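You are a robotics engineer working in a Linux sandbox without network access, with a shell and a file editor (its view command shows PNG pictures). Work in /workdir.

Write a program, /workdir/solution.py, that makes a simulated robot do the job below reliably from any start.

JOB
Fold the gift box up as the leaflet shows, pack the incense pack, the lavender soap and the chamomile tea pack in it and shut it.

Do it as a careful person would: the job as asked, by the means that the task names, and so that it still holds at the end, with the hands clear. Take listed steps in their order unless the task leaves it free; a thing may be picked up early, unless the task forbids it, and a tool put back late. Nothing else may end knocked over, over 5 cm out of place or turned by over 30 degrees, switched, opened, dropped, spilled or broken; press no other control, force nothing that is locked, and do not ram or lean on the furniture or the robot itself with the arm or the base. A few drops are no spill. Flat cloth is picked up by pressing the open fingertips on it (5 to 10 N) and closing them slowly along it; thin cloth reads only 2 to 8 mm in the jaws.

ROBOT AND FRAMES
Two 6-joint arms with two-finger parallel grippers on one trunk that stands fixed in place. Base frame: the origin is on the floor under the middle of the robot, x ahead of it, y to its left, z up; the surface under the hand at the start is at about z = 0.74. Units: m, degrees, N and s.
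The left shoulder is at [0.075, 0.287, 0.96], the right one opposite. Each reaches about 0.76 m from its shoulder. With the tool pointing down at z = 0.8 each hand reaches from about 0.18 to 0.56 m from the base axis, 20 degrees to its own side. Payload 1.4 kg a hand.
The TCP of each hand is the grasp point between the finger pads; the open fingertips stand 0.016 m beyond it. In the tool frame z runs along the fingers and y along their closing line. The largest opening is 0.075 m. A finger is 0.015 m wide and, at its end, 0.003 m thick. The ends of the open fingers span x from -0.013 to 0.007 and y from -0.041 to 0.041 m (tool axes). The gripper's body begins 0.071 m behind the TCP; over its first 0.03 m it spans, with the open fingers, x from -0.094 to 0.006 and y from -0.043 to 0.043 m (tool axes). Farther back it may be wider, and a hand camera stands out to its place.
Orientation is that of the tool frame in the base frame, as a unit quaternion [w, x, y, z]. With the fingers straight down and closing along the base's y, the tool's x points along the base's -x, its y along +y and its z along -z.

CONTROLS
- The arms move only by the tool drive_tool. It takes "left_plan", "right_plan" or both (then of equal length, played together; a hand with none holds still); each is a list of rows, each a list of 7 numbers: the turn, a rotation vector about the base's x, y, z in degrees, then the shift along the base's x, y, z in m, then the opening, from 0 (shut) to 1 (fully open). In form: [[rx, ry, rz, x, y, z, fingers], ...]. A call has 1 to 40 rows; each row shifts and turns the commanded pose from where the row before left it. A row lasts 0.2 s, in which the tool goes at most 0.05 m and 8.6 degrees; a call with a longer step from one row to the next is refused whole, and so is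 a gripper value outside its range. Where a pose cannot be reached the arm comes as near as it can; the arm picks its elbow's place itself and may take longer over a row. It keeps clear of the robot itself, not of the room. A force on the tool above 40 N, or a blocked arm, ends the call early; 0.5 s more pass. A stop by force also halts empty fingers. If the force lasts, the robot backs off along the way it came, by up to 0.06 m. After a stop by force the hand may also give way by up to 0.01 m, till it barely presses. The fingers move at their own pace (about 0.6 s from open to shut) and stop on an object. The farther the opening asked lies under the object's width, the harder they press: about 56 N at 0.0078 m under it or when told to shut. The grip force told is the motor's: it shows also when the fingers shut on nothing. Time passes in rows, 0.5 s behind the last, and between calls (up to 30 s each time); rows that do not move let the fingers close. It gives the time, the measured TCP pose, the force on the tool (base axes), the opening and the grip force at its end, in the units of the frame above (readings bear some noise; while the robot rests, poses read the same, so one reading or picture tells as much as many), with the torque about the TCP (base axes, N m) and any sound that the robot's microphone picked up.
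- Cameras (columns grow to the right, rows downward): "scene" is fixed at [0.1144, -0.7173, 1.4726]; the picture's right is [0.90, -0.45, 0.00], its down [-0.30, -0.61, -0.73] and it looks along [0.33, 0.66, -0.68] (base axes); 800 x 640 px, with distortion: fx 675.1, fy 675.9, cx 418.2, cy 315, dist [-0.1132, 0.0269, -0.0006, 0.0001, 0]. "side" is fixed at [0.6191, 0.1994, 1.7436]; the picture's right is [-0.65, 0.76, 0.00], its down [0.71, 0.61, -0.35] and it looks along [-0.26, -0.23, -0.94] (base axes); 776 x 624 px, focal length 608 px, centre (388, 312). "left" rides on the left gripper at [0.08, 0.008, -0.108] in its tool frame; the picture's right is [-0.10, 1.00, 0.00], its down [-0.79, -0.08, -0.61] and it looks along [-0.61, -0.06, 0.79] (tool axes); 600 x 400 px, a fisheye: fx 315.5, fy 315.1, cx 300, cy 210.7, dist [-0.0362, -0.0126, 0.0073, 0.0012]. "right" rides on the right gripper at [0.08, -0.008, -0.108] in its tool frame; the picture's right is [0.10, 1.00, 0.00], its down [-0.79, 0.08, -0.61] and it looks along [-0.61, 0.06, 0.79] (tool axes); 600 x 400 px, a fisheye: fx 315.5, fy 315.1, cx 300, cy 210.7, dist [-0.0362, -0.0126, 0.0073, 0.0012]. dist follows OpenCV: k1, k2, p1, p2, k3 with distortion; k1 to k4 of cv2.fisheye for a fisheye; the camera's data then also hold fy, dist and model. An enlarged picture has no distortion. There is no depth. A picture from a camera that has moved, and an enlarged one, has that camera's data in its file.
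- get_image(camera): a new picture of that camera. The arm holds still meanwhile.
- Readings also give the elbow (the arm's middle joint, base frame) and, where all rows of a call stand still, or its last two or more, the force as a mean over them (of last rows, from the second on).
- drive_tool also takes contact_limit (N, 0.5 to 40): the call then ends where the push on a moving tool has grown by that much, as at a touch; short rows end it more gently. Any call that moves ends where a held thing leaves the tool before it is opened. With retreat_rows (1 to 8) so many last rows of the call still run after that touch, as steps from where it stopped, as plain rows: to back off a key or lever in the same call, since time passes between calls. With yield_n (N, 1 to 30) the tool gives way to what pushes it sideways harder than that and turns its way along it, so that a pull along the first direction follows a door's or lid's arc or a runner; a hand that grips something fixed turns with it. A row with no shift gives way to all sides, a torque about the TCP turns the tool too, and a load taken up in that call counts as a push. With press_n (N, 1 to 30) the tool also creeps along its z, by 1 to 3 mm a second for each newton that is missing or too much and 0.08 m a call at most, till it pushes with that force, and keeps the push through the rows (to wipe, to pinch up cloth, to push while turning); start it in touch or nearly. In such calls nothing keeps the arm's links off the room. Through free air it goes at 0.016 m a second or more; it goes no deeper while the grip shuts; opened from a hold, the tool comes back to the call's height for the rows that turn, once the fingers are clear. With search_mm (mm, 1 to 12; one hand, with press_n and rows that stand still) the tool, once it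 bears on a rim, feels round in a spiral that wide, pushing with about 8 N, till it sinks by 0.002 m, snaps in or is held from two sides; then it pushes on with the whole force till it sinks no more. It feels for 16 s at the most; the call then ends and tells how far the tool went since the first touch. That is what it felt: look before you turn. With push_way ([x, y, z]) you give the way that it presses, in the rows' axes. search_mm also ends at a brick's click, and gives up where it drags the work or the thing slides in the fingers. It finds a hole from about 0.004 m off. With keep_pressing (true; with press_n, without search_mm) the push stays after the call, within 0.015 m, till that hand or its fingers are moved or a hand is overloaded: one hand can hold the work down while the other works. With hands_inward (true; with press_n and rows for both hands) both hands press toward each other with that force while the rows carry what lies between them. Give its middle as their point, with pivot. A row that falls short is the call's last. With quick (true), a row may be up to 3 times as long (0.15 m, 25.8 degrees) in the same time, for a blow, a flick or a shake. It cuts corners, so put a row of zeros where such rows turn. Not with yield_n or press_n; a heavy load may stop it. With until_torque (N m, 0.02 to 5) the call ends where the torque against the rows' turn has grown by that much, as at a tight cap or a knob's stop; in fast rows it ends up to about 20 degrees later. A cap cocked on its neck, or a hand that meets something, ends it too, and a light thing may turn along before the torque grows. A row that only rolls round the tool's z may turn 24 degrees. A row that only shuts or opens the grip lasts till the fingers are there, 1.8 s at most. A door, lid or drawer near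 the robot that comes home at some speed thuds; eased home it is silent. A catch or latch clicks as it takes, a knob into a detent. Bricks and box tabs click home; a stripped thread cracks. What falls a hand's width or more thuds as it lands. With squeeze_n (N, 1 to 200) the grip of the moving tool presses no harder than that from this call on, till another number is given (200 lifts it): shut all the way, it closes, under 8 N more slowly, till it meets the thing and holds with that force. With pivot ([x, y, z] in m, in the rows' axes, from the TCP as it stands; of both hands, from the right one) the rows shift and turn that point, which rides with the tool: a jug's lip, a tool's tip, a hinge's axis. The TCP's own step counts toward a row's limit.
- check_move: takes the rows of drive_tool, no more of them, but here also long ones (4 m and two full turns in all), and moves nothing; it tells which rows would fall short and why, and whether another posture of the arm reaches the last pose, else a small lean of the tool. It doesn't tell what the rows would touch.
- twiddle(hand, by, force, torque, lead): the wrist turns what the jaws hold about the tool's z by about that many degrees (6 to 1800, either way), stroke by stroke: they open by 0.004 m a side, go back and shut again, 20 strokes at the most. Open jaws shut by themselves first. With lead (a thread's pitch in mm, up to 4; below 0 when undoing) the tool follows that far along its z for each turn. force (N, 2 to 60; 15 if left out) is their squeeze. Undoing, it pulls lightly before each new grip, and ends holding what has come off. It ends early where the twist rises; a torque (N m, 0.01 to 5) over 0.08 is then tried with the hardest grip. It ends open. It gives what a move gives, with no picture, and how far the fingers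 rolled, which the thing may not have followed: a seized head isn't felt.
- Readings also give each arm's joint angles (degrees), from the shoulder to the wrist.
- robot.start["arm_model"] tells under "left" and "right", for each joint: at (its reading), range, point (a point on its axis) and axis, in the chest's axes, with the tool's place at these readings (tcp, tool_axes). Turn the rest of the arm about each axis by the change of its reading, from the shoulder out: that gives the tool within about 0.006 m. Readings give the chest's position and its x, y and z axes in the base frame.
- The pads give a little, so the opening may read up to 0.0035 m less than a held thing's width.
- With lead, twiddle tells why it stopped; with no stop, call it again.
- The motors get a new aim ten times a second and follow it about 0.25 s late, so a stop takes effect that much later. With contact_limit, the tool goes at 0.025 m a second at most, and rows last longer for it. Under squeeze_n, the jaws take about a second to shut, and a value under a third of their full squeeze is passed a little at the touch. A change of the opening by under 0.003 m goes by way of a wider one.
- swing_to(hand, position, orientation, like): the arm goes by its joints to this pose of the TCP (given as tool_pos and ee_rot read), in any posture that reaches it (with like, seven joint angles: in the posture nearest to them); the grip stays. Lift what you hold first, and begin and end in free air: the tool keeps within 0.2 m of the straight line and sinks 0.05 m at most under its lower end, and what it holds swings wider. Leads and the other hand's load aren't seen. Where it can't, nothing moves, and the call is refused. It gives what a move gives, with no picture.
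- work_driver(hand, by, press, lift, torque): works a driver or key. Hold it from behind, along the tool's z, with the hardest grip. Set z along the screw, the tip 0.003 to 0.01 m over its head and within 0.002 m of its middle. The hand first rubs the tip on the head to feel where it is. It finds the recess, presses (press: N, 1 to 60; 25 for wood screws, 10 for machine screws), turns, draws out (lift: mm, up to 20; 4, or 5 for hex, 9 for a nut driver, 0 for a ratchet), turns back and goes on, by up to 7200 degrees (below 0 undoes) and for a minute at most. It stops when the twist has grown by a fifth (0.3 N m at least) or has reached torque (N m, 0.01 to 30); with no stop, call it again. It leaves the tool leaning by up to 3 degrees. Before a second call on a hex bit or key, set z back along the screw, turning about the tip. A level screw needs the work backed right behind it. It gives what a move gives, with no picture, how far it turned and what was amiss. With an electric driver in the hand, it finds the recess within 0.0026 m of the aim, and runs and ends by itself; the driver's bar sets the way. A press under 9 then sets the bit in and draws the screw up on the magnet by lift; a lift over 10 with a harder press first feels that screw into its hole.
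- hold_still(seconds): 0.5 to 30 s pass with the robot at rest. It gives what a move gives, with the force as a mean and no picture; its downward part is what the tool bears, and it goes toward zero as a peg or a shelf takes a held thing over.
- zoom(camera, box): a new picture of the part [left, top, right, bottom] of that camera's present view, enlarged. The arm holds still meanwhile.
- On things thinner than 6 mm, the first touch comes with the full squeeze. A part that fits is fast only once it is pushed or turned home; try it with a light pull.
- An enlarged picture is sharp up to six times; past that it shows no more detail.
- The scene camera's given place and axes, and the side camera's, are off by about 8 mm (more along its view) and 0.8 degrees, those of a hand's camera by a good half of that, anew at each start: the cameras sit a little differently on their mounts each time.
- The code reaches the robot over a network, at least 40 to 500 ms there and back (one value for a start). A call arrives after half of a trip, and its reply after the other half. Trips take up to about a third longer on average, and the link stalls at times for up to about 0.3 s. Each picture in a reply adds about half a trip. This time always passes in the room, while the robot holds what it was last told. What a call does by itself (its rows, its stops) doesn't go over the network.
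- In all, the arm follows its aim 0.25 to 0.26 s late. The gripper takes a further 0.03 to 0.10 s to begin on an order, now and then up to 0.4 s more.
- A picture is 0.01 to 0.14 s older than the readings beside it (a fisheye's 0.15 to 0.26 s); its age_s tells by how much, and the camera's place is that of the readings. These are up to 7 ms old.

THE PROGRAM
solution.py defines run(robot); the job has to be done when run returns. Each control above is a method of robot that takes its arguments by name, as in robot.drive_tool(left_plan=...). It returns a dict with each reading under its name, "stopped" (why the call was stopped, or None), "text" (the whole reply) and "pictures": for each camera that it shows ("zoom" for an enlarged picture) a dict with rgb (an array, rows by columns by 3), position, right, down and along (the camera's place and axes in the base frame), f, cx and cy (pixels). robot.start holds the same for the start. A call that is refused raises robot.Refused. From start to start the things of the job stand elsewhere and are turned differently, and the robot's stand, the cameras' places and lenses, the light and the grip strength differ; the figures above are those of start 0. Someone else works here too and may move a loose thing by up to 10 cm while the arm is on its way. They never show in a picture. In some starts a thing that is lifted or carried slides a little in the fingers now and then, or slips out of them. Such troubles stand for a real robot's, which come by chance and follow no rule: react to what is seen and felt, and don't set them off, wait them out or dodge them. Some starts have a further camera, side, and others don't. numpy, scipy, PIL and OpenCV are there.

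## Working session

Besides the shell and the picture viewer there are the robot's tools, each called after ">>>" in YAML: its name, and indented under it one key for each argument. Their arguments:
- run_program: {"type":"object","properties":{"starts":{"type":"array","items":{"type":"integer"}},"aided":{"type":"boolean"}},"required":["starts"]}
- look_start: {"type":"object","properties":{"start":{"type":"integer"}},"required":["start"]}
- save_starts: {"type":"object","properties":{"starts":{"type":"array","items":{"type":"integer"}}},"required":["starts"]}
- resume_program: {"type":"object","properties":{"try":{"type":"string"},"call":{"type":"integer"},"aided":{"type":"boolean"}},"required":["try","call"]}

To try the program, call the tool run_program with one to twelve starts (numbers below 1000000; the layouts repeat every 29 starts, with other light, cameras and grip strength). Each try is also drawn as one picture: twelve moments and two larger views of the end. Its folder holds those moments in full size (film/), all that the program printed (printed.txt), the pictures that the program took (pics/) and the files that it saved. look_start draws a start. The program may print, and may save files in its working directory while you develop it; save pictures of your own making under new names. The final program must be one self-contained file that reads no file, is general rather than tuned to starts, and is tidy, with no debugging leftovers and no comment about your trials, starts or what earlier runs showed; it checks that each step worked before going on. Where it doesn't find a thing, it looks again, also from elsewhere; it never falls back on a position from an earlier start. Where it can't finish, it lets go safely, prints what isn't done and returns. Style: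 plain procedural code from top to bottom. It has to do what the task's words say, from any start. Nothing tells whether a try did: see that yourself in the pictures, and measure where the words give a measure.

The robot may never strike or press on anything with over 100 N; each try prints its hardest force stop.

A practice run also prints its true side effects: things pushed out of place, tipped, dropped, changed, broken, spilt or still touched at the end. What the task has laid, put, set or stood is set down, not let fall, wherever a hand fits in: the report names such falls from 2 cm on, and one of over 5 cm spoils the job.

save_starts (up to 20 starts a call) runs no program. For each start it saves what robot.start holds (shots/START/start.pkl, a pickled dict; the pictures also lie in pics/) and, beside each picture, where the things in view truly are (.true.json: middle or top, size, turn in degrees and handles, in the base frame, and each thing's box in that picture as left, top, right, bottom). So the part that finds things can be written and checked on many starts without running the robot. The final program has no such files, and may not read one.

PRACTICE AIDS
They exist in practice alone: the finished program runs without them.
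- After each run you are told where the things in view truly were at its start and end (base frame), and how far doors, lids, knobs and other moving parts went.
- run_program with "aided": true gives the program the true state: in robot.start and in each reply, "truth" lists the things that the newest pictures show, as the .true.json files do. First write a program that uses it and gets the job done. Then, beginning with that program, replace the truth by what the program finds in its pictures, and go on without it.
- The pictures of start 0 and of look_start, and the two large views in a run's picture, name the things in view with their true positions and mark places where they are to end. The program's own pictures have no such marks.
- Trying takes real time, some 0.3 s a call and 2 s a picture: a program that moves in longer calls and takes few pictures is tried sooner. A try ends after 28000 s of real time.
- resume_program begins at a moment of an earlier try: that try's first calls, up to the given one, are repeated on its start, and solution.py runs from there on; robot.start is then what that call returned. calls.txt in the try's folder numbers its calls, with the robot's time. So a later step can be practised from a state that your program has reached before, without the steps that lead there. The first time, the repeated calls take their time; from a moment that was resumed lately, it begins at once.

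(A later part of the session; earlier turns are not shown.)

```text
truly, parts that move: gift box left lid wing turns from 90 (shut) to 0 (open) degrees: 0 at the start, -0.1 to 153.4 on the way, 88 at the end; gift box left side turns from 90 (shut) to 0 (open) degrees: 0 at the start, 0 to 146.1 on the way, 89.8 at the end; gift box lid flap turns from 90 (shut) to 0 (open) degrees: 0 at the start, -18.4 to 126.7 on the way, 85.3 at the end; gift box lid turns from 90 (shut) to 0 (open) degrees: 0 at the start, -1 to 94.4 on the way, 94.4 at the end; gift box left back ear turns from 90 (shut) to 0 (open) degrees: 0 at the start, -23.4 to 148.4 on the way, 89.4 at the end; gift box left front ear turns from 90 (shut) to 0 (open) degrees: -0 at the start, -23 to 147.6 on the way, 89.6 at the end; gift box back wall turns from 90 (shut) to 0 (open) degrees: -0 at the start, -3.5 to 87.5 on the way, 87.5 at the end; gift box front wall turns from 90 (shut) to 0 (open) degrees: -0 at the start, -2.4 to 90.7 on the way, 89.4 at the end
The gift box is folded, packed and shut.

start 23: the program ran to its end; ended at 970 s after 556 calls; force stops 0; side effects: none; picture: runs/078_start23/film.png
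truly, at the start (base frame, m): gift box middle [0.269, -0.062, 0.741], turned 2.0 degrees; incense pack middle [0.452, -0.314, 0.75], turned -166.0 degrees; gift box inside top [0.269, -0.06, 0.743], turned 2.0 degrees; lavender soap middle [0.555, 0.333, 0.75], turned 156.0 degrees; chamomile tea pack middle [0.348, 0.349, 0.75], turned 85.0 degrees; gift box right lid wing middle [0.368, 0.15, 0.741], turned to 0.0 degrees (shut 90.0, open 0.0); gift box right side middle [0.385, -0.059, 0.741], turned to 0.0 degrees (shut 90.0, open 0.0); gift box front wall middle [0.272, -0.168, 0.741], turned to -0.0 degrees (shut 90.0, open 0.0); gift box right front ear middle [0.387, -0.166, 0.741], turned to -0.0 degrees (shut 90.0, open 0.0); gift box wall top middle [0.273, -0.195, 0.741], turned to -0.0 degrees (shut 90.0, open 0.0); gift box lid middle [0.263, 0.144, 0.741], turned to 0.0 degrees (shut 90.0, open 0.0); gift box lid flap middle [0.26, 0.24, 0.741], turned to 0.0 degrees (shut 90.0, open 0.0); gift box inner wall middle [0.273, -0.222, 0.741], turned to 0.0 degrees (shut 90.0, open 0.0); gift box back wall middle [0.266, 0.044, 0.741], turned to -0.0 degrees (shut 90.0, open 0.0); gift box right back ear middle [0.381, 0.046, 0.741], turned to 0.0 degrees (shut 90.0, open 0.0); gift box left side middle [0.153, -0.065, 0.741], turned to 0.0 degrees (shut 90.0, open 0.0)
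truly, at the end (base frame, m): gift box middle [0.38, -0.048, 0.741], turned 9.0 degrees; incense pack middle [0.365, 0.011, 0.753], turned -169.0 degrees; gift box inside top [0.379, -0.046, 0.743], turned 9.0 degrees; lavender soap middle [0.418, -0.053, 0.753], turned 101.0 degrees; chamomile tea pack middle [0.345, -0.067, 0.753], turned -79.0 degrees; gift box left front ear middle [0.331, -0.135, 0.766], turned to 89.6 degrees (shut 90.0, open 0.0); gift box wall top middle [0.392, -0.125, 0.79], turned to 87.9 degrees (shut 90.0, open 0.0); gift box front wall middle [0.393, -0.129, 0.766], turned to 89.4 degrees (shut 90.0, open 0.0); gift box inner wall middle [0.392, -0.122, 0.766], turned to 91.2 degrees (shut 90.0, open 0.0); gift box lid flap middle [0.391, -0.117, 0.763], turned to 84.7 degrees (shut 90.0, open 0.0); gift box left side middle [0.289, -0.063, 0.766], turned to 89.9 degrees (shut 90.0, open 0.0); gift box left lid wing middle [0.293, -0.057, 0.768], turned to 88.7 degrees (shut 90.0, open 0.0); gift box lid middle [0.379, -0.041, 0.786], turned to 94.9 degrees (shut 90.0, open 0.0); gift box back wall middle [0.366, 0.034, 0.766], turned to 87.5 degrees (shut 90.0, open 0.0); gift box left back ear middle [0.303, 0.019, 0.766], turned to 89.4 degrees (shut 90.0, open 0.0); gift box right back ear middle [0.431, 0.04, 0.766], turned to 89.4 degrees (shut 90.0, open 0.0)
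truly, parts that move: gift box right lid wing turns from 90 (shut) to 0 (open) degrees: 0 at the start, -0.9 to 152.9 on the way, 87.8 at the end; gift box right side turns from 90 (shut) to 0 (open) degrees: 0 at the start, 0 to 148.8 on the way, 89.8 at the end; gift box front wall turns from 90 (shut) to 0 (open) degrees: -0 at the start, -2.9 to 90.6 on the way, 89.4 at the end; gift box right front ear turns from 90 (shut) to 0 (open) degrees: -0 at the start, -30.5 to 149.2 on the way, 89.6 at the end; gift box wall top turns from 90 (shut) to 0 (open) degrees: -0 at the start, -0.4 to 98.2 on the way, 87.9 at the end; gift box lid turns from 90 (shut) to 0 (open) degrees: 0 at the start, -0.7 to 94.9 on the way, 94.9 at the end; gift box lid flap turns from 90 (shut) to 0 (open) degrees: 0 at the start, -17.8 to 120.3 on the way, 84.7 at the end; gift box inner wall turns from 90 (shut) to 0 (open) degrees: 0 at the start, 0 to 109.6 on the way, 91.2 at the end
The gift box is folded, packed and shut.

start 24: the program ran to its end; ended at 1057 s after 592 calls; force stops 1, the hardest at 40 N; side effects: none; picture: runs/078_start24/film.png
truly, at the start (base frame, m): gift box middle [0.45, -0.08, 0.741], turned -17.0 degrees; incense pack middle [0.577, -0.359, 0.75], turned -100.0 degrees; gift box inside top [0.45, -0.078, 0.743], turned -17.0 degrees; lavender soap middle [0.599, 0.369, 0.75], turned -101.0 degrees; chamomile tea pack middle [0.297, 0.207, 0.75], turned -122.0 degrees; gift box left back ear middle [0.371, 0.055, 0.741], turned to 0.0 degrees (shut 90.0, open 0.0); gift box left lid wing middle [0.412, 0.152, 0.741], turned to 0.0 degrees (shut 90.0, open 0.0); gift box left front ear middle [0.307, -0.148, 0.741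], turned to -0.0 degrees (shut 90.0, open 0.0); gift box left side middle [0.34, -0.045, 0.741], turned to 0.0 degrees (shut 90.0, open 0.0); gift box front wall middle [0.418, -0.181, 0.741], turned to -0.0 degrees (shut 90.0, open 0.0); gift box wall top middle [0.41, -0.207, 0.741], turned to -0.0 degrees (shut 90.0, open 0.0); gift box inner wall middle [0.402, -0.233, 0.741], turned to 0.0 degrees (shut 90.0, open 0.0); gift box back wall middle [0.482, 0.021, 0.741], turned to -0.0 degrees (shut 90.0, open 0.0); gift box lid middle [0.512, 0.117, 0.741], turned to 0.0 degrees (shut 90.0, open 0.0); gift box lid flap middle [0.541, 0.208, 0.741], turned to 0.0 degrees (shut 90.0, open 0.0); gift box right front ear middle [0.528, -0.217, 0.741], turned to -0.0 degrees (shut 90.0, open 0.0)
truly, at the end (base frame, m): gift box middle [0.387, -0.057, 0.741], turned 6.0 degrees; incense pack middle [0.373, -0.003, 0.753], turned 6.0 degrees; gift box inside top [0.386, -0.056, 0.743], turned 6.0 degrees; lavender soap middle [0.427, -0.069, 0.753], turned 96.0 degrees; chamomile tea pack middle [0.35, -0.073, 0.753], turned 96.0 degrees; gift box left front ear middle [0.333, -0.142, 0.766], turned to 89.6 degrees (shut 90.0, open 0.0); gift box wall top middle [0.395, -0.135, 0.79], turned to 85.4 degrees (shut 90.0, open 0.0); gift box front wall middle [0.395, -0.139, 0.766], turned to 89.4 degrees (shut 90.0, open 0.0); gift box inner wall middle [0.395, -0.131, 0.766], turned to 93.7 degrees (shut 90.0, open 0.0); gift box lid flap middle [0.394, -0.127, 0.764], turned to 85.1 degrees (shut 90.0, open 0.0); gift box left side middle [0.296, -0.067, 0.766], turned to 90.0 degrees (shut 90.0, open 0.0); gift box left lid wing middle [0.299, -0.062, 0.768], turned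 to 88.4 degrees (shut 90.0, open 0.0); gift box lid middle [0.386, -0.05, 0.787], turned to 94.6 degrees (shut 90.0, open 0.0); gift box left back ear middle [0.314, 0.014, 0.765], turned to 89.4 degrees (shut 90.0, open 0.0); gift box back wall middle [0.378, 0.025, 0.766], turned to 87.5 degrees (shut 90.0, open 0.0); gift box right back ear middle [0.442, 0.028, 0.765], turned to 89.4 degrees (shut 90.0, open 0.0)
truly, parts that move: gift box left back ear turns from 90 (shut) to 0 (open) degrees: 0 at the start, -24.2 to 149.7 on the way, 89.4 at the end; gift box left lid wing turns from 90 (shut) to 0 (open) degrees: 0 at the start, 0 to 150.5 on the way, 88.4 at the end; gift box left front ear turns from 90 (shut) to 0 (open) degrees: -0 at the start, -23.8 to 145.8 on the way, 89.6 at the end; gift box left side turns from 90 (shut) to 0 (open) degrees: 0 at the start, 0 to 146.3 on the way, 90 at the end; gift box front wall turns from 90 (shut) to 0 (open) degrees: -0 at the start, -2.5 to 90.8 on the way, 89.4 at the end; gift box wall top turns from 90 (shut) to 0 (open) degrees: -0 at the start, -0.3 to 98 on the way, 85.4 at the end; gift box inner wall turns from 90 (shut) to 0 (open) degrees: 0 at the start, 0 to 110 on the way, 93.7 at the end; gift box back wall turns from 90 (shut) to 0 (open) degrees: -0 at the start, -1.5 to 90.5 on the way, 87.5 at the end
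The gift box is folded, packed and shut.

start 25: the program ran to its end; ended at 981 s after 543 calls; force stops 0; side effects: none; picture: runs/078_start25/film.png
truly, at the start (base frame, m): gift box middle [0.403, -0.077, 0.741], turned 18.0 degrees; incense pack middle [0.377, -0.357, 0.75], turned -10.0 degrees; gift box inside top [0.402, -0.075, 0.743], turned 18.0 degrees; lavender soap middle [0.478, 0.25, 0.75], turned -9.0 degrees; chamomile tea pack middle [0.303, 0.353, 0.75], turned 136.0 degrees; gift box left side middle [0.293, -0.113, 0.741], turned to 0.0 degrees (shut 90.0, open 0.0); gift box left front ear middle [0.326, -0.215, 0.741], turned to -0.0 degrees (shut 90.0, open 0.0); gift box left back ear middle [0.26, -0.012, 0.741], turned to 0.0 degrees (shut 90.0, open 0.0); gift box front wall middle [0.435, -0.177, 0.741], turned to -0.0 degrees (shut 90.0, open 0.0); gift box wall top middle [0.444, -0.203, 0.741], turned to -0.0 degrees (shut 90.0, open 0.0); gift box back wall middle [0.37, 0.024, 0.741], turned to -0.0 degrees (shut 90.0, open 0.0); gift box inner wall middle [0.452, -0.229, 0.741], turned to 0.0 degrees (shut 90.0, open 0.0); gift box left lid wing middle [0.237, 0.09, 0.741], turned to 0.0 degrees (shut 90.0, open 0.0); gift box lid middle [0.338, 0.12, 0.741], turned to 0.0 degrees (shut 90.0, open 0.0); gift box right side middle [0.513, -0.041, 0.741], turned to 0.0 degrees (shut 90.0, open 0.0); gift box lid flap middle [0.309, 0.211, 0.741], turned to 0.0 degrees (shut 90.0, open 0.0)
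truly, at the end (base frame, m): gift box middle [0.376, -0.042, 0.741], turned 12.0 degrees; incense pack middle [0.367, 0.014, 0.753], turned 11.0 degrees; gift box inside top [0.376, -0.04, 0.743], turned 12.0 degrees; lavender soap middle [0.419, -0.049, 0.753], turned -79.0 degrees; chamomile tea pack middle [0.346, -0.065, 0.753], turned 101.0 degrees; gift box left front ear middle [0.331, -0.131, 0.766], turned to 89.6 degrees (shut 90.0, open 0.0); gift box wall top middle [0.392, -0.118, 0.79], turned to 80.4 degrees (shut 90.0, open 0.0); gift box front wall middle [0.392, -0.122, 0.766], turned to 89.5 degrees (shut 90.0, open 0.0); gift box inner wall middle [0.391, -0.115, 0.767], turned to 98.6 degrees (shut 90.0, open 0.0); gift box lid flap middle [0.39, -0.11, 0.764], turned to 85.1 degrees (shut 90.0, open 0.0); gift box left side middle [0.286, -0.06, 0.766], turned to 89.8 degrees (shut 90.0, open 0.0); gift box left lid wing middle [0.29, -0.054, 0.768], turned to 89.0 degrees (shut 90.0, open 0.0); gift box right front ear middle [0.453, -0.106, 0.766], turned to 89.6 degrees (shut 90.0, open 0.0); gift box lid middle [0.375, -0.035, 0.787], turned to 94.6 degrees (shut 90.0, open 0.0); gift box back wall middle [0.36, 0.039, 0.766], turned to 87.5 degrees (shut 90.0, open 0.0); gift box left back ear middle [0.297, 0.022, 0.766], turned to 89.4 degrees (shut 90.0, open 0.0)
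truly, parts that move: gift box left side turns from 90 (shut) to 0 (open) degrees: 0 at the start, 0 to 148.3 on the way, 89.8 at the end; gift box left front ear turns from 90 (shut) to 0 (open) degrees: -0 at the start, -28.3 to 149.6 on the way, 89.6 at the end; gift box left back ear turns from 90 (shut) to 0 (open) degrees: 0 at the start, -28.8 to 147.9 on the way, 89.4 at the end; gift box front wall turns from 90 (shut) to 0 (open) degrees: -0 at the start, -2.8 to 90.7 on the way, 89.5 at the end; gift box wall top turns from 90 (shut) to 0 (open) degrees: -0 at the start, -0.1 to 97.7 on the way, 80.4 at the end; gift box back wall turns from 90 (shut) to 0 (open) degrees: -0 at the start, -4.2 to 87.5 on the way, 87.5 at the end; gift box inner wall turns from 90 (shut) to 0 (open) degrees: 0 at the start, 0 to 109.6 on the way, 98.6 at the end; gift box left lid wing turns from 90 (shut) to 0 (open) degrees: 0 at the start, 0 to 152.2 on the way, 89 at the end
The gift box is folded, packed and shut.

start 26: the program ran to its end; ended at 1094 s after 591 calls; force stops 0; side effects: none; picture: runs/078_start26/film.png
truly, at the start (base frame, m): gift box middle [0.385, -0.208, 0.741], turned -9.0 degrees; incense pack middle [0.551, -0.435, 0.75], turned -48.0 degrees; gift box inside top [0.385, -0.206, 0.743], turned -9.0 degrees; lavender soap middle [0.495, 0.173, 0.75], turned 139.0 degrees; chamomile tea pack middle [0.256, 0.116, 0.75], turned 162.0 degrees; gift box left front ear middle [0.255, -0.297, 0.741], turned to -0.0 degrees (shut 90.0, open 0.0); gift box left side middle [0.27, -0.191, 0.741], turned to 0.0 degrees (shut 90.0, open 0.0); gift box front wall middle [0.369, -0.313, 0.741], turned to -0.0 degrees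 (shut 90.0, open 0.0); gift box wall top middle [0.365, -0.34, 0.741], turned to -0.0 degrees (shut 90.0, open 0.0); gift box inner wall middle [0.361, -0.366, 0.741], turned to 0.0 degrees (shut 90.0, open 0.0); gift box left lid wing middle [0.312, 0.015, 0.741], turned to 0.0 degrees (shut 90.0, open 0.0); gift box left back ear middle [0.286, -0.087, 0.741], turned to 0.0 degrees (shut 90.0, open 0.0); gift box back wall middle [0.401, -0.104, 0.741], turned to -0.0 degrees (shut 90.0, open 0.0); gift box right front ear middle [0.483, -0.332, 0.741], turned to -0.0 degrees (shut 90.0, open 0.0); gift box right side middle [0.499, -0.225, 0.741], turned to 0.0 degrees (shut 90.0, open 0.0); gift box lid middle [0.416, -0.004, 0.741], turned to 0.0 degrees (shut 90.0, open 0.0)
truly, at the end (base frame, m): gift box middle [0.376, -0.045, 0.741], turned 12.0 degrees; lavender soap middle [0.419, -0.056, 0.753], turned 102.0 degrees; chamomile tea pack middle [0.345, -0.073, 0.753], turned 101.0 degrees; gift box left front ear middle [0.332, -0.135, 0.766], turned to 89.6 degrees (shut 90.0, open 0.0); gift box wall top middle [0.393, -0.122, 0.79], turned to 80.2 degrees (shut 90.0, open 0.0); gift box front wall middle [0.393, -0.125, 0.766], turned to 89.5 degrees (shut 90.0, open 0.0); gift box inner wall middle [0.392, -0.118, 0.767], turned to 98.8 degrees (shut 90.0, open 0.0); gift box lid flap middle [0.391, -0.114, 0.765], turned to 85.3 degrees (shut 90.0, open 0.0); gift box left side middle [0.287, -0.065, 0.766], turned to 89.7 degrees (shut 90.0, open 0.0); gift box left lid wing middle [0.29, -0.059, 0.768], turned to 88.9 degrees (shut 90.0, open 0.0); gift box lid middle [0.375, -0.038, 0.787], turned to 94.4 degrees (shut 90.0, open 0.0); gift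 box back wall middle [0.359, 0.035, 0.766], turned to 87.5 degrees (shut 90.0, open 0.0); gift box left back ear middle [0.296, 0.018, 0.766], turned to 89.4 degrees (shut 90.0, open 0.0); gift box right back ear middle [0.423, 0.045, 0.766], turned to 89.4 degrees (shut 90.0, open 0.0); gift box right lid wing middle [0.461, -0.022, 0.768], turned to 87.8 degrees (shut 90.0, open 0.0); gift box right side middle [0.466, -0.026, 0.766], turned to 89.6 degrees (shut 90.0, open 0.0)
truly, parts that move: gift box left front ear turns from 90 (shut) to 0 (open) degrees: -0 at the start, -29.5 to 148.7 on the way, 89.6 at the end; gift box left side turns from 90 (shut) to 0 (open) degrees: 0 at the start, 0 to 148.6 on the way, 89.7 at the end; gift box front wall turns from 90 (shut) to 0 (open) degrees: -0 at the start, -2.6 to 90.6 on the way, 89.5 at the end; gift box wall top turns from 90 (shut) to 0 (open) degrees: -0 at the start, -0.2 to 98 on the way, 80.2 at the end; gift box inner wall turns from 90 (shut) to 0 (open) degrees: 0 at the start, 0 to 109.2 on the way, 98.8 at the end; gift box left lid wing turns from 90 (shut) to 0 (open) degrees: 0 at the start, -0.4 to 154.1 on the way, 88.9 at the end; gift box left back ear turns from 90 (shut) to 0 (open) degrees: 0 at the start, -30.1 to 147.7 on the way, 89.4 at the end; gift box back wall turns from 90 (shut) to 0 (open) degrees: -0 at the start, -3.4 to 87.5 on the way, 87.5 at the end
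The gift box is folded, packed and shut.

start 27: the program ran to its end; ended at 1051 s after 558 calls; force stops 0; side effects: none; picture: runs/078_start27/film.png
truly, at the start (base frame, m): gift box middle [0.345, -0.106, 0.741], turned -6.0 degrees; incense pack middle [0.466, -0.383, 0.75], turned 25.0 degrees; gift box inside top [0.345, -0.104, 0.743], turned -6.0 degrees; lavender soap middle [0.568, 0.289, 0.75], turned 73.0 degrees; chamomile tea pack middle [0.39, 0.339, 0.75], turned -132.0 degrees; gift box front wall middle [0.335, -0.211, 0.741], turned to -0.0 degrees (shut 90.0, open 0.0); gift box left side middle [0.23, -0.094, 0.741], turned to 0.0 degrees (shut 90.0, open 0.0); gift box wall top middle [0.332, -0.238, 0.741], turned to -0.0 degrees (shut 90.0, open 0.0); gift box left front ear middle [0.22, -0.201, 0.741], turned to -0.0 degrees (shut 90.0, open 0.0); gift box back wall middle [0.356, 0.0, 0.741], turned to -0.0 degrees (shut 90.0, open 0.0); gift box inner wall middle [0.329, -0.265, 0.741], turned to 0.0 degrees (shut 90.0, open 0.0); gift box right side middle [0.46, -0.117, 0.741], turned to 0.0 degrees (shut 90.0, open 0.0); gift box left back ear middle [0.241, 0.01, 0.741], turned to 0.0 degrees (shut 90.0, open 0.0); gift box left lid wing middle [0.261, 0.113, 0.741], turned to 0.0 degrees (shut 90.0, open 0.0); gift box right front ear middle [0.45, -0.224, 0.741], turned to -0.0 degrees (shut 90.0, open 0.0); gift box lid middle [0.366, 0.1, 0.741], turned to 0.0 degrees (shut 90.0, open 0.0)
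truly, at the end (base frame, m): gift box middle [0.381, -0.045, 0.741], turned 9.0 degrees; incense pack middle [0.373, 0.011, 0.753], turned 10.0 degrees; gift box inside top [0.381, -0.043, 0.743], turned 9.0 degrees; lavender soap middle [0.421, -0.054, 0.753], turned -80.0 degrees; chamomile tea pack middle [0.345, -0.065, 0.753], turned 99.0 degrees; gift box wall top middle [0.393, -0.122, 0.79], turned to 81.2 degrees (shut 90.0, open 0.0); gift box front wall middle [0.394, -0.125, 0.766], turned to 89.5 degrees (shut 90.0, open 0.0); gift box inner wall middle [0.393, -0.118, 0.767], turned to 97.9 degrees (shut 90.0, open 0.0); gift box lid flap middle [0.392, -0.114, 0.764], turned to 84.9 degrees (shut 90.0, open 0.0); gift box left side middle [0.291, -0.059, 0.766], turned to 90.0 degrees (shut 90.0, open 0.0); gift box left lid wing middle [0.294, -0.054, 0.768], turned to 89.5 degrees (shut 90.0, open 0.0); gift box right front ear middle [0.455, -0.112, 0.766], turned to 89.6 degrees (shut 90.0, open 0.0); gift box lid middle [0.38, -0.038, 0.786], turned to 94.9 degrees (shut 90.0, open 0.0); gift box back wall middle [0.368, 0.037, 0.766], turned to 87.5 degrees (shut 90.0, open 0.0); gift box left back ear middle [0.305, 0.023, 0.765], turned to 89.4 degrees (shut 90.0, open 0.0); gift box right back ear middle [0.432, 0.043, 0.766], turned to 89.4 degrees (shut 90.0, open 0.0)
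truly, parts that move: gift box front wall turns from 90 (shut) to 0 (open) degrees: -0 at the start, -1.4 to 90.6 on the way, 89.5 at the end; gift box left side turns from 90 (shut) to 0 (open) degrees: 0 at the start, 0 to 148 on the way, 90 at the end; gift box wall top turns from 90 (shut) to 0 (open) degrees: -0 at the start, -0.3 to 97.8 on the way, 81.2 at the end; gift box left front ear turns from 90 (shut) to 0 (open) degrees: -0 at the start, -27.8 to 146.8 on the way, 89.6 at the end; gift box back wall turns from 90 (shut) to 0 (open) degrees: -0 at the start, -1.6 to 90.5 on the way, 87.5 at the end; gift box inner wall turns from 90 (shut) to 0 (open) degrees: 0 at the start, 0 to 111.9 on the way, 97.9 at the end; gift box right side turns from 90 (shut) to 0 (open) degrees: 0 at the start, 0 to 148.9 on the way, 89.7 at the end; gift box left back ear turns from 90 (shut) to 0 (open) degrees: 0 at the start, -27.8 to 149.3 on the way, 89.4 at the end
The gift box is folded, packed and shut.

start 28: the program ran to its end; ended at 896 s after 522 calls; force stops 0; side effects: none; picture: runs/078_start28/film.png
truly, at the start (base frame, m): gift box middle [0.346, -0.13, 0.741], turned 3.0 degrees; incense pack middle [0.525, -0.192, 0.75], turned -111.0 degrees; gift box inside top [0.345, -0.128, 0.743], turned 3.0 degrees; lavender soap middle [0.474, 0.297, 0.75], turned -164.0 degrees; chamomile tea pack middle [0.348, 0.265, 0.75], turned 75.0 degrees; gift box lid flap middle [0.33, 0.172, 0.741], turned to 0.0 degrees (shut 90.0, open 0.0); gift box lid middle [0.335, 0.076, 0.741], turned to 0.0 degrees (shut 90.0, open 0.0); gift box left side middle [0.23, -0.136, 0.741], turned to 0.0 degrees (shut 90.0, open 0.0);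 gift box left lid wing middle [0.229, 0.074, 0.741], turned to 0.0 degrees (shut 90.0, open 0.0); gift box back wall middle [0.34, -0.024, 0.741], turned to -0.0 degrees (shut 90.0, open 0.0); gift box front wall middle [0.351, -0.235, 0.741], turned to -0.0 degrees (shut 90.0, open 0.0); gift box right lid wing middle [0.44, 0.085, 0.741], turned to 0.0 degrees (shut 90.0, open 0.0); gift box left back ear middle [0.225, -0.031, 0.741], turned to 0.0 degrees (shut 90.0, open 0.0); gift box left front ear middle [0.236, -0.243, 0.741], turned to -0.0 degrees (shut 90.0, open 0.0); gift box wall top middle [0.352, -0.263, 0.741], turned to -0.0 degrees (shut 90.0, open 0.0); gift box right side middle [0.461, -0.124, 0.741], turned to 0.0 degrees (shut 90.0, open 0.0)
truly, at the end (base frame, m): gift box middle [0.395, -0.076, 0.742], turned -1.0 degrees; incense pack middle [0.581, -0.37, 0.75], turned 168.0 degrees; gift box inside top [0.395, -0.074, 0.743], turned -1.0 degrees; lavender soap middle [0.487, 0.331, 0.75], turned -170.0 degrees; chamomile tea pack middle [0.335, 0.353, 0.75], turned 18.0 degrees; gift box left front ear middle [0.281, -0.182, 0.752], turned to 0.1 degrees (shut 90.0, open 0.0); gift box inner wall middle [0.393, -0.236, 0.742], turned to 0.1 degrees (shut 90.0, open 0.0); gift box lid flap middle [0.397, 0.226, 0.742], turned to -0.0 degrees (shut 90.0, open 0.0); gift box wall top middle [0.393, -0.209, 0.742], turned to -0.1 degrees (shut 90.0, open 0.0); gift box front wall middle [0.394, -0.182, 0.742], turned to 0.2 degrees (shut 90.0, open 0.0); gift box left lid wing middle [0.291, 0.135, 0.742], turned to 0.3 degrees (shut 90.0, open 0.0); gift box lid middle [0.396, 0.13, 0.742], turned to 0.0 degrees (shut 90.0, open 0.0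); gift box right front ear middle [0.498, -0.182, 0.765], turned to -22.9 degrees (shut 90.0, open 0.0); gift box left side middle [0.281, -0.075, 0.752], turned to 26.9 degrees (shut 90.0, open 0.0); gift box left back ear middle [0.283, 0.03, 0.753], turned to 1.1 degrees (shut 90.0, open 0.0); gift box right lid wing middle [0.502, 0.133, 0.742], turned to 0.1 degrees (shut 90.0, open 0.0)
truly, parts that move: gift box lid flap turns from 90 (shut) to 0 (open) degrees: 0 at the start, -0.1 to 0.1 on the way, -0 at the end; gift box lid turns from 90 (shut) to 0 (open) degrees: 0 at the start, -0.1 to 0.2 on the way, 0 at the end; gift box left side turns from 90 (shut) to 0 (open) degrees: 0 at the start, 0 to 51.3 on the way, 26.9 at the end; gift box left lid wing turns from 90 (shut) to 0 (open) degrees: 0 at the start, 0 to 0.3 on the way, 0.3 at the end; gift box back wall turns from 90 (shut) to 0 (open) degrees: -0 at the start, -0.7 to 1.5 on the way, -0 at the end; gift box front wall turns from 90 (shut) to 0 (open) degrees: -0 at the start, -2.6 to 0.5 on the way, 0.2 at the end; gift box right lid wing turns from 90 (shut) to 0 (open) degrees: 0 at the start, 0 to 0.1 on the way, 0.1 at the end; gift box left back ear turns from 90 (shut) to 0 (open) degrees: 0 at the start, 0 to 1.4 on the way, 1.1 at the end
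fold the near side up: the box is not as it was thought to be
fold the near side up: the box is not as it was thought to be
fold the near side up: the box is not as it was thought to be
fold the near side up: the box is not as it was thought to be
fold the near side up: the box is not as it was thought to be
fold the near side up: the box is not as it was thought to be
Not done: fold the near side up; fold the ears in; fold and lock the front wall; raise the back wall; fold the near wing; fold the far wing; fold the flap; set the box down for packing; pack the incense pack; pack the lavender soap; pack the chamomile tea pack; shut the lid

start 300: the program ran to its end; ended at 1040 s after 586 calls; force stops 0; side effects: none; picture: runs/078_start300/film.png
truly, at the start (base frame, m): gift box middle [0.324, -0.172, 0.741], turned -29.0 degrees; incense pack middle [0.411, -0.492, 0.75], turned -139.0 degrees; gift box inside top [0.325, -0.171, 0.743], turned -29.0 degrees; lavender soap middle [0.524, 0.14, 0.75], turned -47.0 degrees; chamomile tea pack middle [0.401, 0.219, 0.75], turned 104.0 degrees; gift box right front ear middle [0.372, -0.322, 0.741], turned to -0.0 degrees (shut 90.0, open 0.0); gift box right side middle [0.425, -0.229, 0.741], turned to 0.0 degrees (shut 90.0, open 0.0); gift box front wall middle [0.272, -0.264, 0.741], turned to -0.0 degrees (shut 90.0, open 0.0); gift box wall top middle [0.259, -0.288, 0.741], turned to -0.0 degrees (shut 90.0, open 0.0); gift box left lid wing middle [0.335, 0.062, 0.741], turned to 0.0 degrees (shut 90.0, open 0.0); gift box inner wall middle [0.246, -0.312, 0.741], turned to 0.0 degrees (shut 90.0, open 0.0); gift box left back ear middle [0.275, -0.024, 0.741], turned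 to 0.0 degrees (shut 90.0, open 0.0); gift box right back ear middle [0.476, -0.137, 0.741], turned to 0.0 degrees (shut 90.0, open 0.0); gift box back wall middle [0.376, -0.08, 0.741], turned to -0.0 degrees (shut 90.0, open 0.0); gift box lid middle [0.425, 0.008, 0.741], turned to 0.0 degrees (shut 90.0, open 0.0); gift box left front ear middle [0.171, -0.209, 0.741], turned to -0.0 degrees (shut 90.0, open 0.0)
truly, at the end (base frame, m): gift box middle [0.379, -0.045, 0.741], turned 13.0 degrees; incense pack middle [0.37, 0.009, 0.753], turned -167.0 degrees; gift box inside top [0.379, -0.043, 0.743], turned 13.0 degrees; lavender soap middle [0.419, -0.048, 0.753], turned -78.0 degrees; chamomile tea pack middle [0.347, -0.065, 0.753], turned 103.0 degrees; gift box left front ear middle [0.336, -0.135, 0.766], turned to 89.6 degrees (shut 90.0, open 0.0); gift box wall top middle [0.397, -0.121, 0.79], turned to 82.5 degrees (shut 90.0, open 0.0); gift box front wall middle [0.397, -0.125, 0.766], turned to 89.4 degrees (shut 90.0, open 0.0); gift box inner wall middle [0.396, -0.118, 0.767], turned to 96.6 degrees (shut 90.0, open 0.0); gift box lid flap middle [0.395, -0.113, 0.764], turned to 85.1 degrees (shut 90.0, open 0.0); gift box left side middle [0.29, -0.065, 0.766], turned to 89.7 degrees (shut 90.0, open 0.0); gift box left lid wing middle [0.293, -0.06, 0.768], turned to 87.8 degrees (shut 90.0, open 0.0); gift box right front ear middle [0.457, -0.107, 0.766], turned to 89.6 degrees (shut 90.0, open 0.0); gift box lid middle [0.378, -0.038, 0.787], turned to 94.6 degrees (shut 90.0, open 0.0); gift box back wall middle [0.361, 0.036, 0.766], turned to 87.5 degrees (shut 90.0, open 0.0); gift box left back ear middle [0.299, 0.017, 0.766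], turned to 89.4 degrees (shut 90.0, open 0.0)
truly, parts that move: gift box right front ear turns from 90 (shut) to 0 (open) degrees: -0 at the start, -31.9 to 149.4 on the way, 89.6 at the end; gift box right side turns from 90 (shut) to 0 (open) degrees: 0 at the start, 0 to 149.1 on the way, 89.7 at the end; gift box front wall turns from 90 (shut) to 0 (open) degrees: -0 at the start, -2.4 to 90.6 on the way, 89.4 at the end; gift box wall top turns from 90 (shut) to 0 (open) degrees: -0 at the start, -0.1 to 98.1 on the way, 82.5 at the end; gift box left lid wing turns from 90 (shut) to 0 (open) degrees: 0 at the start, 0 to 151.7 on the way, 87.8 at the end; gift box inner wall turns from 90 (shut) to 0 (open) degrees: 0 at the start, 0 to 108.9 on the way, 96.6 at the end; gift box left back ear turns from 90 (shut) to 0 (open) degrees: 0 at the start, -27.8 to 147.9 on the way, 89.4 at the end; gift box right back ear turns from 90 (shut) to 0 (open) degrees: 0 at the start, -32.5 to 149.2 on the way, 89.4 at the end
The gift box is folded, packed and shut.

start 303: the program ran to its end; ended at 1087 s after 585 calls; force stops 0; side effects: none; picture: runs/078_start303/film.png
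truly, at the start (base frame, m): gift box middle [0.481, -0.05, 0.741], turned 163.0 degrees; incense pack middle [0.616, -0.328, 0.75], turned 11.0 degrees; gift box inside top [0.481, -0.052, 0.743], turned 163.0 degrees; lavender soap middle [0.322, 0.289, 0.75], turned 126.0 degrees; chamomile tea pack middle [0.553, 0.314, 0.75], turned -132.0 degrees; teal t-shirt middle [0.409, -0.722, 0.789]; gift box lid flap middle [0.395, -0.34, 0.741], turned to 0.0 degrees (shut 90.0, open 0.0); gift box right front ear middle [0.401, 0.086, 0.741], turned to -0.0 degrees (shut 90.0, open 0.0); rope basket middle [0.417, -0.745, 0.78], turned -90.0 degrees; gift box right side middle [0.371, -0.017, 0.741], turned to 0.0 degrees (shut 90.0, open 0.0); gift box lid middle [0.423, -0.248, 0.741], turned to 0.0 degrees (shut 90.0, open 0.0); gift box wall top middle [0.52, 0.077, 0.741], turned to -0.0 degrees (shut 90.0, open 0.0); gift box inner wall middle [0.527, 0.103, 0.741], turned to 0.0 degrees (shut 90.0, open 0.0); gift box front wall middle [0.512, 0.051, 0.741], turned to -0.0 degrees (shut 90.0, open 0.0); gift box right lid wing middle [0.321, -0.221, 0.741], turned to 0.0 degrees (shut 90.0, open 0.0); gift box left lid wing middle [0.523, -0.281, 0.741], turned to 0.0 degrees (shut 90.0, open 0.0)
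truly, at the end (base frame, m): gift box middle [0.384, 0.048, 0.741], turned 170.0 degrees; incense pack middle [0.372, -0.002, 0.753], turned -9.0 degrees; gift box inside top [0.384, 0.046, 0.743], turned 170.0 degrees; lavender soap middle [0.427, 0.056, 0.753], turned 80.0 degrees; chamomile tea pack middle [0.35, 0.068, 0.753], turned 79.0 degrees; gift box right front ear middle [0.337, 0.136, 0.766], turned to 89.6 degrees (shut 90.0, open 0.0); gift box wall top middle [0.398, 0.125, 0.79], turned to 78.9 degrees (shut 90.0, open 0.0); gift box front wall middle [0.399, 0.128, 0.766], turned to 89.5 degrees (shut 90.0, open 0.0); gift box inner wall middle [0.398, 0.121, 0.767], turned to 100.1 degrees (shut 90.0, open 0.0); gift box lid flap middle [0.397, 0.117, 0.765], turned to 86.4 degrees (shut 90.0, open 0.0); gift box right side middle [0.294, 0.064, 0.766], turned to 89.5 degrees (shut 90.0, open 0.0); gift box right lid wing middle [0.297, 0.059, 0.768], turned to 87.8 degrees (shut 90.0, open 0.0); gift box left front ear middle [0.46, 0.114, 0.766], turned to 89.6 degrees (shut 90.0, open 0.0); gift box lid middle [0.383, 0.041, 0.787], turned to 93.6 degrees (shut 90.0, open 0.0); gift box back wall middle [0.369, -0.033, 0.766], turned to 88.3 degrees (shut 90.0, open 0.0); gift box right back ear middle [0.306, -0.018, 0.766], turned to 89.5 degrees (shut 90.0, open 0.0)
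truly, parts that move: gift box lid flap turns from 90 (shut) to 0 (open) degrees: 0 at the start, -17.6 to 124.5 on the way, 86.4 at the end; gift box right front ear turns from 90 (shut) to 0 (open) degrees: -0 at the start, -27.8 to 148.8 on the way, 89.6 at the end; gift box right side turns from 90 (shut) to 0 (open) degrees: 0 at the start, 0 to 147.7 on the way, 89.5 at the end; gift box lid turns from 90 (shut) to 0 (open) degrees: 0 at the start, -1.1 to 93.6 on the way, 93.6 at the end; gift box wall top turns from 90 (shut) to 0 (open) degrees: -0 at the start, -0.3 to 98.2 on the way, 78.9 at the end; gift box inner wall turns from 90 (shut) to 0 (open) degrees: 0 at the start, 0 to 112.2 on the way, 100.1 at the end; gift box front wall turns from 90 (shut) to 0 (open) degrees: -0 at the start, -1.7 to 90.6 on the way, 89.5 at the end; gift box right lid wing turns from 90 (shut) to 0 (open) degrees: 0 at the start, -0.9 to 149.7 on the way, 87.8 at the end
The gift box is folded, packed and shut.

start 307: the program ran to its end; ended at 1260 s after 670 calls; force stops 0; side effects: none; picture: runs/078_start307/film.png
truly, at the start (base frame, m): gift box middle [0.437, -0.092, 0.741], turned 13.0 degrees; incense pack middle [0.551, -0.36, 0.75], turned 59.0 degrees; gift box inside top [0.437, -0.091, 0.743], turned 13.0 degrees; lavender soap middle [0.644, 0.256, 0.75], turned 103.0 degrees; chamomile tea pack middle [0.477, 0.294, 0.75], turned 168.0 degrees; gift box lid flap middle [0.368, 0.202, 0.741], turned to 0.0 degrees (shut 90.0, open 0.0); gift box lid middle [0.39, 0.108, 0.741], turned to 0.0 degrees (shut 90.0, open 0.0); gift box left lid wing middle [0.287, 0.087, 0.741], turned to 0.0 degrees (shut 90.0, open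 0.0); gift box right lid wing middle [0.492, 0.136, 0.741], turned to 0.0 degrees (shut 90.0, open 0.0); gift box back wall middle [0.413, 0.011, 0.741], turned to -0.0 degrees (shut 90.0, open 0.0); gift box left back ear middle [0.301, -0.016, 0.741], turned to 0.0 degrees (shut 90.0, open 0.0); gift box right back ear middle [0.526, 0.037, 0.741], turned to 0.0 degrees (shut 90.0, open 0.0); gift box left front ear middle [0.35, -0.223, 0.741], turned to -0.0 degrees (shut 90.0, open 0.0); gift box left side middle [0.325, -0.119, 0.741], turned to 0.0 degrees (shut 90.0, open 0.0); teal t-shirt middle [0.409, -0.772, 0.789]; gift box right side middle [0.55, -0.066, 0.741], turned to 0.0 degrees (shut 90.0, open 0.0)
truly, at the end (base frame, m): gift box middle [0.379, -0.046, 0.741], turned 11.0 degrees; incense pack middle [0.367, 0.011, 0.753], turned 10.0 degrees; gift box inside top [0.378, -0.044, 0.743], turned 11.0 degrees; lavender soap middle [0.417, -0.041, 0.753], turned 99.0 degrees; chamomile tea pack middle [0.343, -0.061, 0.753], turned 101.0 degrees; gift box left front ear middle [0.332, -0.134, 0.766], turned to 89.6 degrees (shut 90.0, open 0.0); gift box wall top middle [0.393, -0.123, 0.79], turned to 81.5 degrees (shut 90.0, open 0.0); gift box front wall middle [0.394, -0.126, 0.766], turned to 89.5 degrees (shut 90.0, open 0.0); gift box inner wall middle [0.393, -0.119, 0.767], turned to 97.5 degrees (shut 90.0, open 0.0); gift box lid flap middle [0.392, -0.115, 0.764], turned to 85.2 degrees (shut 90.0, open 0.0); gift box left side middle [0.289, -0.063, 0.766], turned to 89.6 degrees (shut 90.0, open 0.0); gift box left lid wing middle [0.292, -0.057, 0.768], turned to 88.3 degrees (shut 90.0, open 0.0); gift box right front ear middle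 [0.454, -0.111, 0.766], turned to 89.6 degrees (shut 90.0, open 0.0); gift box lid middle [0.378, -0.039, 0.786], turned to 94.6 degrees (shut 90.0, open 0.0); gift box back wall middle [0.364, 0.035, 0.766], turned to 87.7 degrees (shut 90.0, open 0.0); gift box left back ear middle [0.301, 0.019, 0.766], turned to 89.4 degrees (shut 90.0, open 0.0)
truly, parts that move: gift box lid flap turns from 90 (shut) to 0 (open) degrees: 0 at the start, -19.7 to 124.4 on the way, 85.2 at the end; gift box lid turns from 90 (shut) to 0 (open) degrees: 0 at the start, -1 to 94.6 on the way, 94.6 at the end; gift box left lid wing turns from 90 (shut) to 0 (open) degrees: 0 at the start, -0.8 to 148.7 on the way, 88.3 at the end; gift box right lid wing turns from 90 (shut) to 0 (open) degrees: 0 at the start, -0.5 to 156.3 on the way, 89.7 at the end; gift box back wall turns from 90 (shut) to 0 (open) degrees: -0 at the start, -7.2 to 90.5 on the way, 87.7 at the end; gift box left back ear turns from 90 (shut) to 0 (open) degrees: 0 at the start, -7.7 to 148.9 on the way, 89.4 at the end; gift box right back ear turns from 90 (shut) to 0 (open) degrees: 0 at the start, -54.5 to 149.2 on the way, 89.4 at the end; gift box left front ear turns from 90 (shut) to 0 (open) degrees: -0 at the start, -12.1 to 148.9 on the way, 89.6 at the end
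fold the far side up: the ear slid out of the fingers
The gift box is folded, packed and shut.
```

View /workdir/runs/078_start28/film.png

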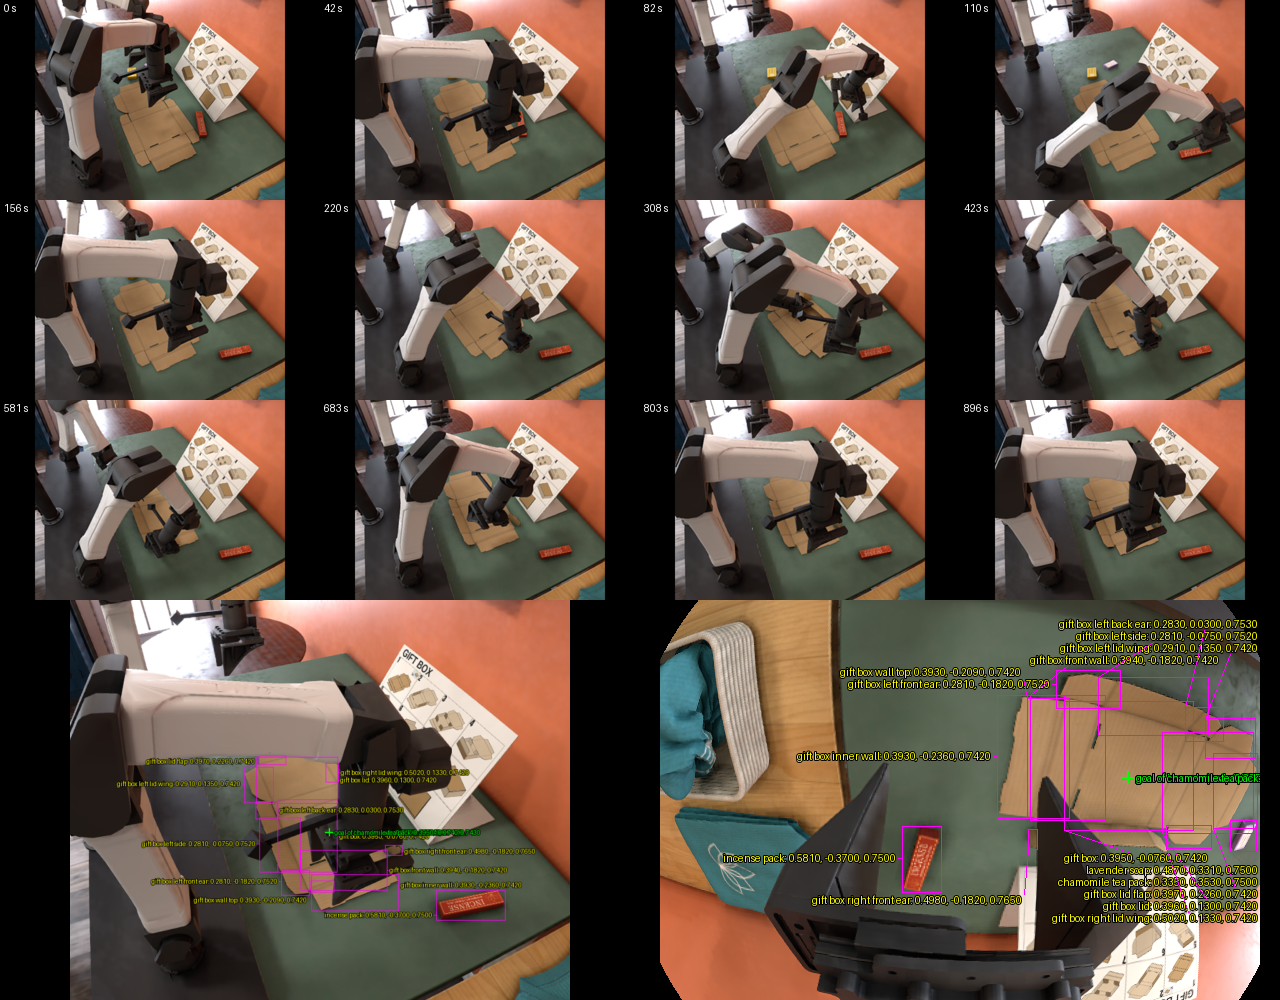

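```bash
cd /workdir; cp -r fin w/fin_078; cp solution.py w/solution_078.py; ls runs/078_start28 runs/078_start28/pics | head -120; grep -n "get_image" runs/078_start28/calls.txt | cut -c1-100 | tail -70
```

```text
runs/078_start28:
calls.txt
film
film.png
pics
printed.txt
solution.py

runs/078_start28/pics:
000_left.json
000_left.png
000_right.json
000_right.png
000_scene.json
000_scene.png
000_side.json
000_side.png
003_left.json
003_left.png
006_right.json
006_right.png
010_left.json
010_left.png
012_right.json
012_right.png
017_left.json
017_left.png
020_left.json
020_left.png
024_left.json
024_left.png
028_left.json
028_left.png
030_left.json
030_left.png
035_right.json
035_right.png
039_right.json
039_right.png
042_right.json
042_right.png
046_right.json
046_right.png
048_right.json
048_right.png
053_left.json
053_left.png
056_right.json
056_right.png
060_left.json
060_left.png
062_right.json
062_right.png
067_right.json
067_right.png
070_right.json
070_right.png
087_right.json
087_right.png
092_left.json
092_left.png
096_left.json
096_left.png
111_left.json
111_left.png
116_left.json
116_left.png
120_left.json
120_left.png
134_left.json
134_left.png
139_left.json
139_left.png
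142_right.json
142_right.png
151_left.json
151_left.png
155_right.json
155_right.png
164_left.json
164_left.png
170_right.json
170_right.png
176_right.json
176_right.png
187_right.json
187_right.png
197_left.json
197_left.png
206_left.json
206_left.png
223_left.json
223_left.png
229_right.json
229_right.png
232_right.json
232_right.png
240_right.json
240_right.png
250_left.json
250_left.png
262_left.json
262_left.png
264_right.json
264_right.png
268_left.json
268_left.png
270_right.json
270_right.png
274_right.json
274_right.png
279_left.json
279_left.png
282_left.json
282_left.png
285_right.json
285_right.png
294_left.json
294_left.png
297_right.json
146:146 245.4 s get_image
156:156 257.3 s get_image
165:165 272.5 s get_image
173:173 285.8 s get_image
189:189 317.9 s get_image
194:194 325.4 s get_image
197:197 328.2 s get_image
205:205 337.3 s get_image
214:214 352.1 s get_image
225:225 374.2 s get_image
227:227 375.7 s get_image
230:230 380.8 s get_image
232:232 382.4 s get_image
236:236 391.0 s get_image
240:240 401.0 s get_image
243:243 407.6 s get_image
246:246 413.1 s get_image
254:254 429.2 s get_image
257:257 435.7 s get_image
265:265 448.6 s get_image
270:270 459.1 s get_image
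274:274 463.0 s get_image
283:283 473.8 s get_image
290:290 485.4 s get_image
298:298 506.0 s get_image
300:300 507.6 s get_image
303:303 512.6 s get_image
305:305 514.2 s get_image
309:309 523.0 s get_image
313:313 533.2 s get_image
316:316 539.7 s get_image
321:321 549.4 s get_image
326:326 554.5 s get_image
335:335 564.9 s get_image
344:344 578.7 s get_image
352:352 599.2 s get_image
354:354 600.7 s get_image
357:357 605.8 s get_image
359:359 607.4 s get_image
363:363 615.9 s get_image
367:367 626.0 s get_image
370:370 632.5 s get_image
375:375 642.6 s get_image
379:379 646.6 s get_image
389:389 658.0 s get_image
397:397 670.3 s get_image
406:406 690.7 s get_image
408:408 692.2 s get_image
411:411 697.3 s get_image
413:413 698.9 s get_image
417:417 707.3 s get_image
421:421 717.5 s get_image
424:424 724.1 s get_image
427:427 729.3 s get_image
435:435 746.5 s get_image
440:440 756.8 s get_image
445:445 761.8 s get_image
454:454 772.2 s get_image
463:463 786.5 s get_image
471:471 806.9 s get_image
473:473 808.4 s get_image
476:476 813.5 s get_image
478:478 815.0 s get_image
482:482 823.3 s get_image
486:486 833.4 s get_image
489:489 840.0 s get_image
494:494 849.7 s get_image
499:499 854.8 s get_image
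508:508 865.2 s get_image
517:517 879.5 s get_image
```

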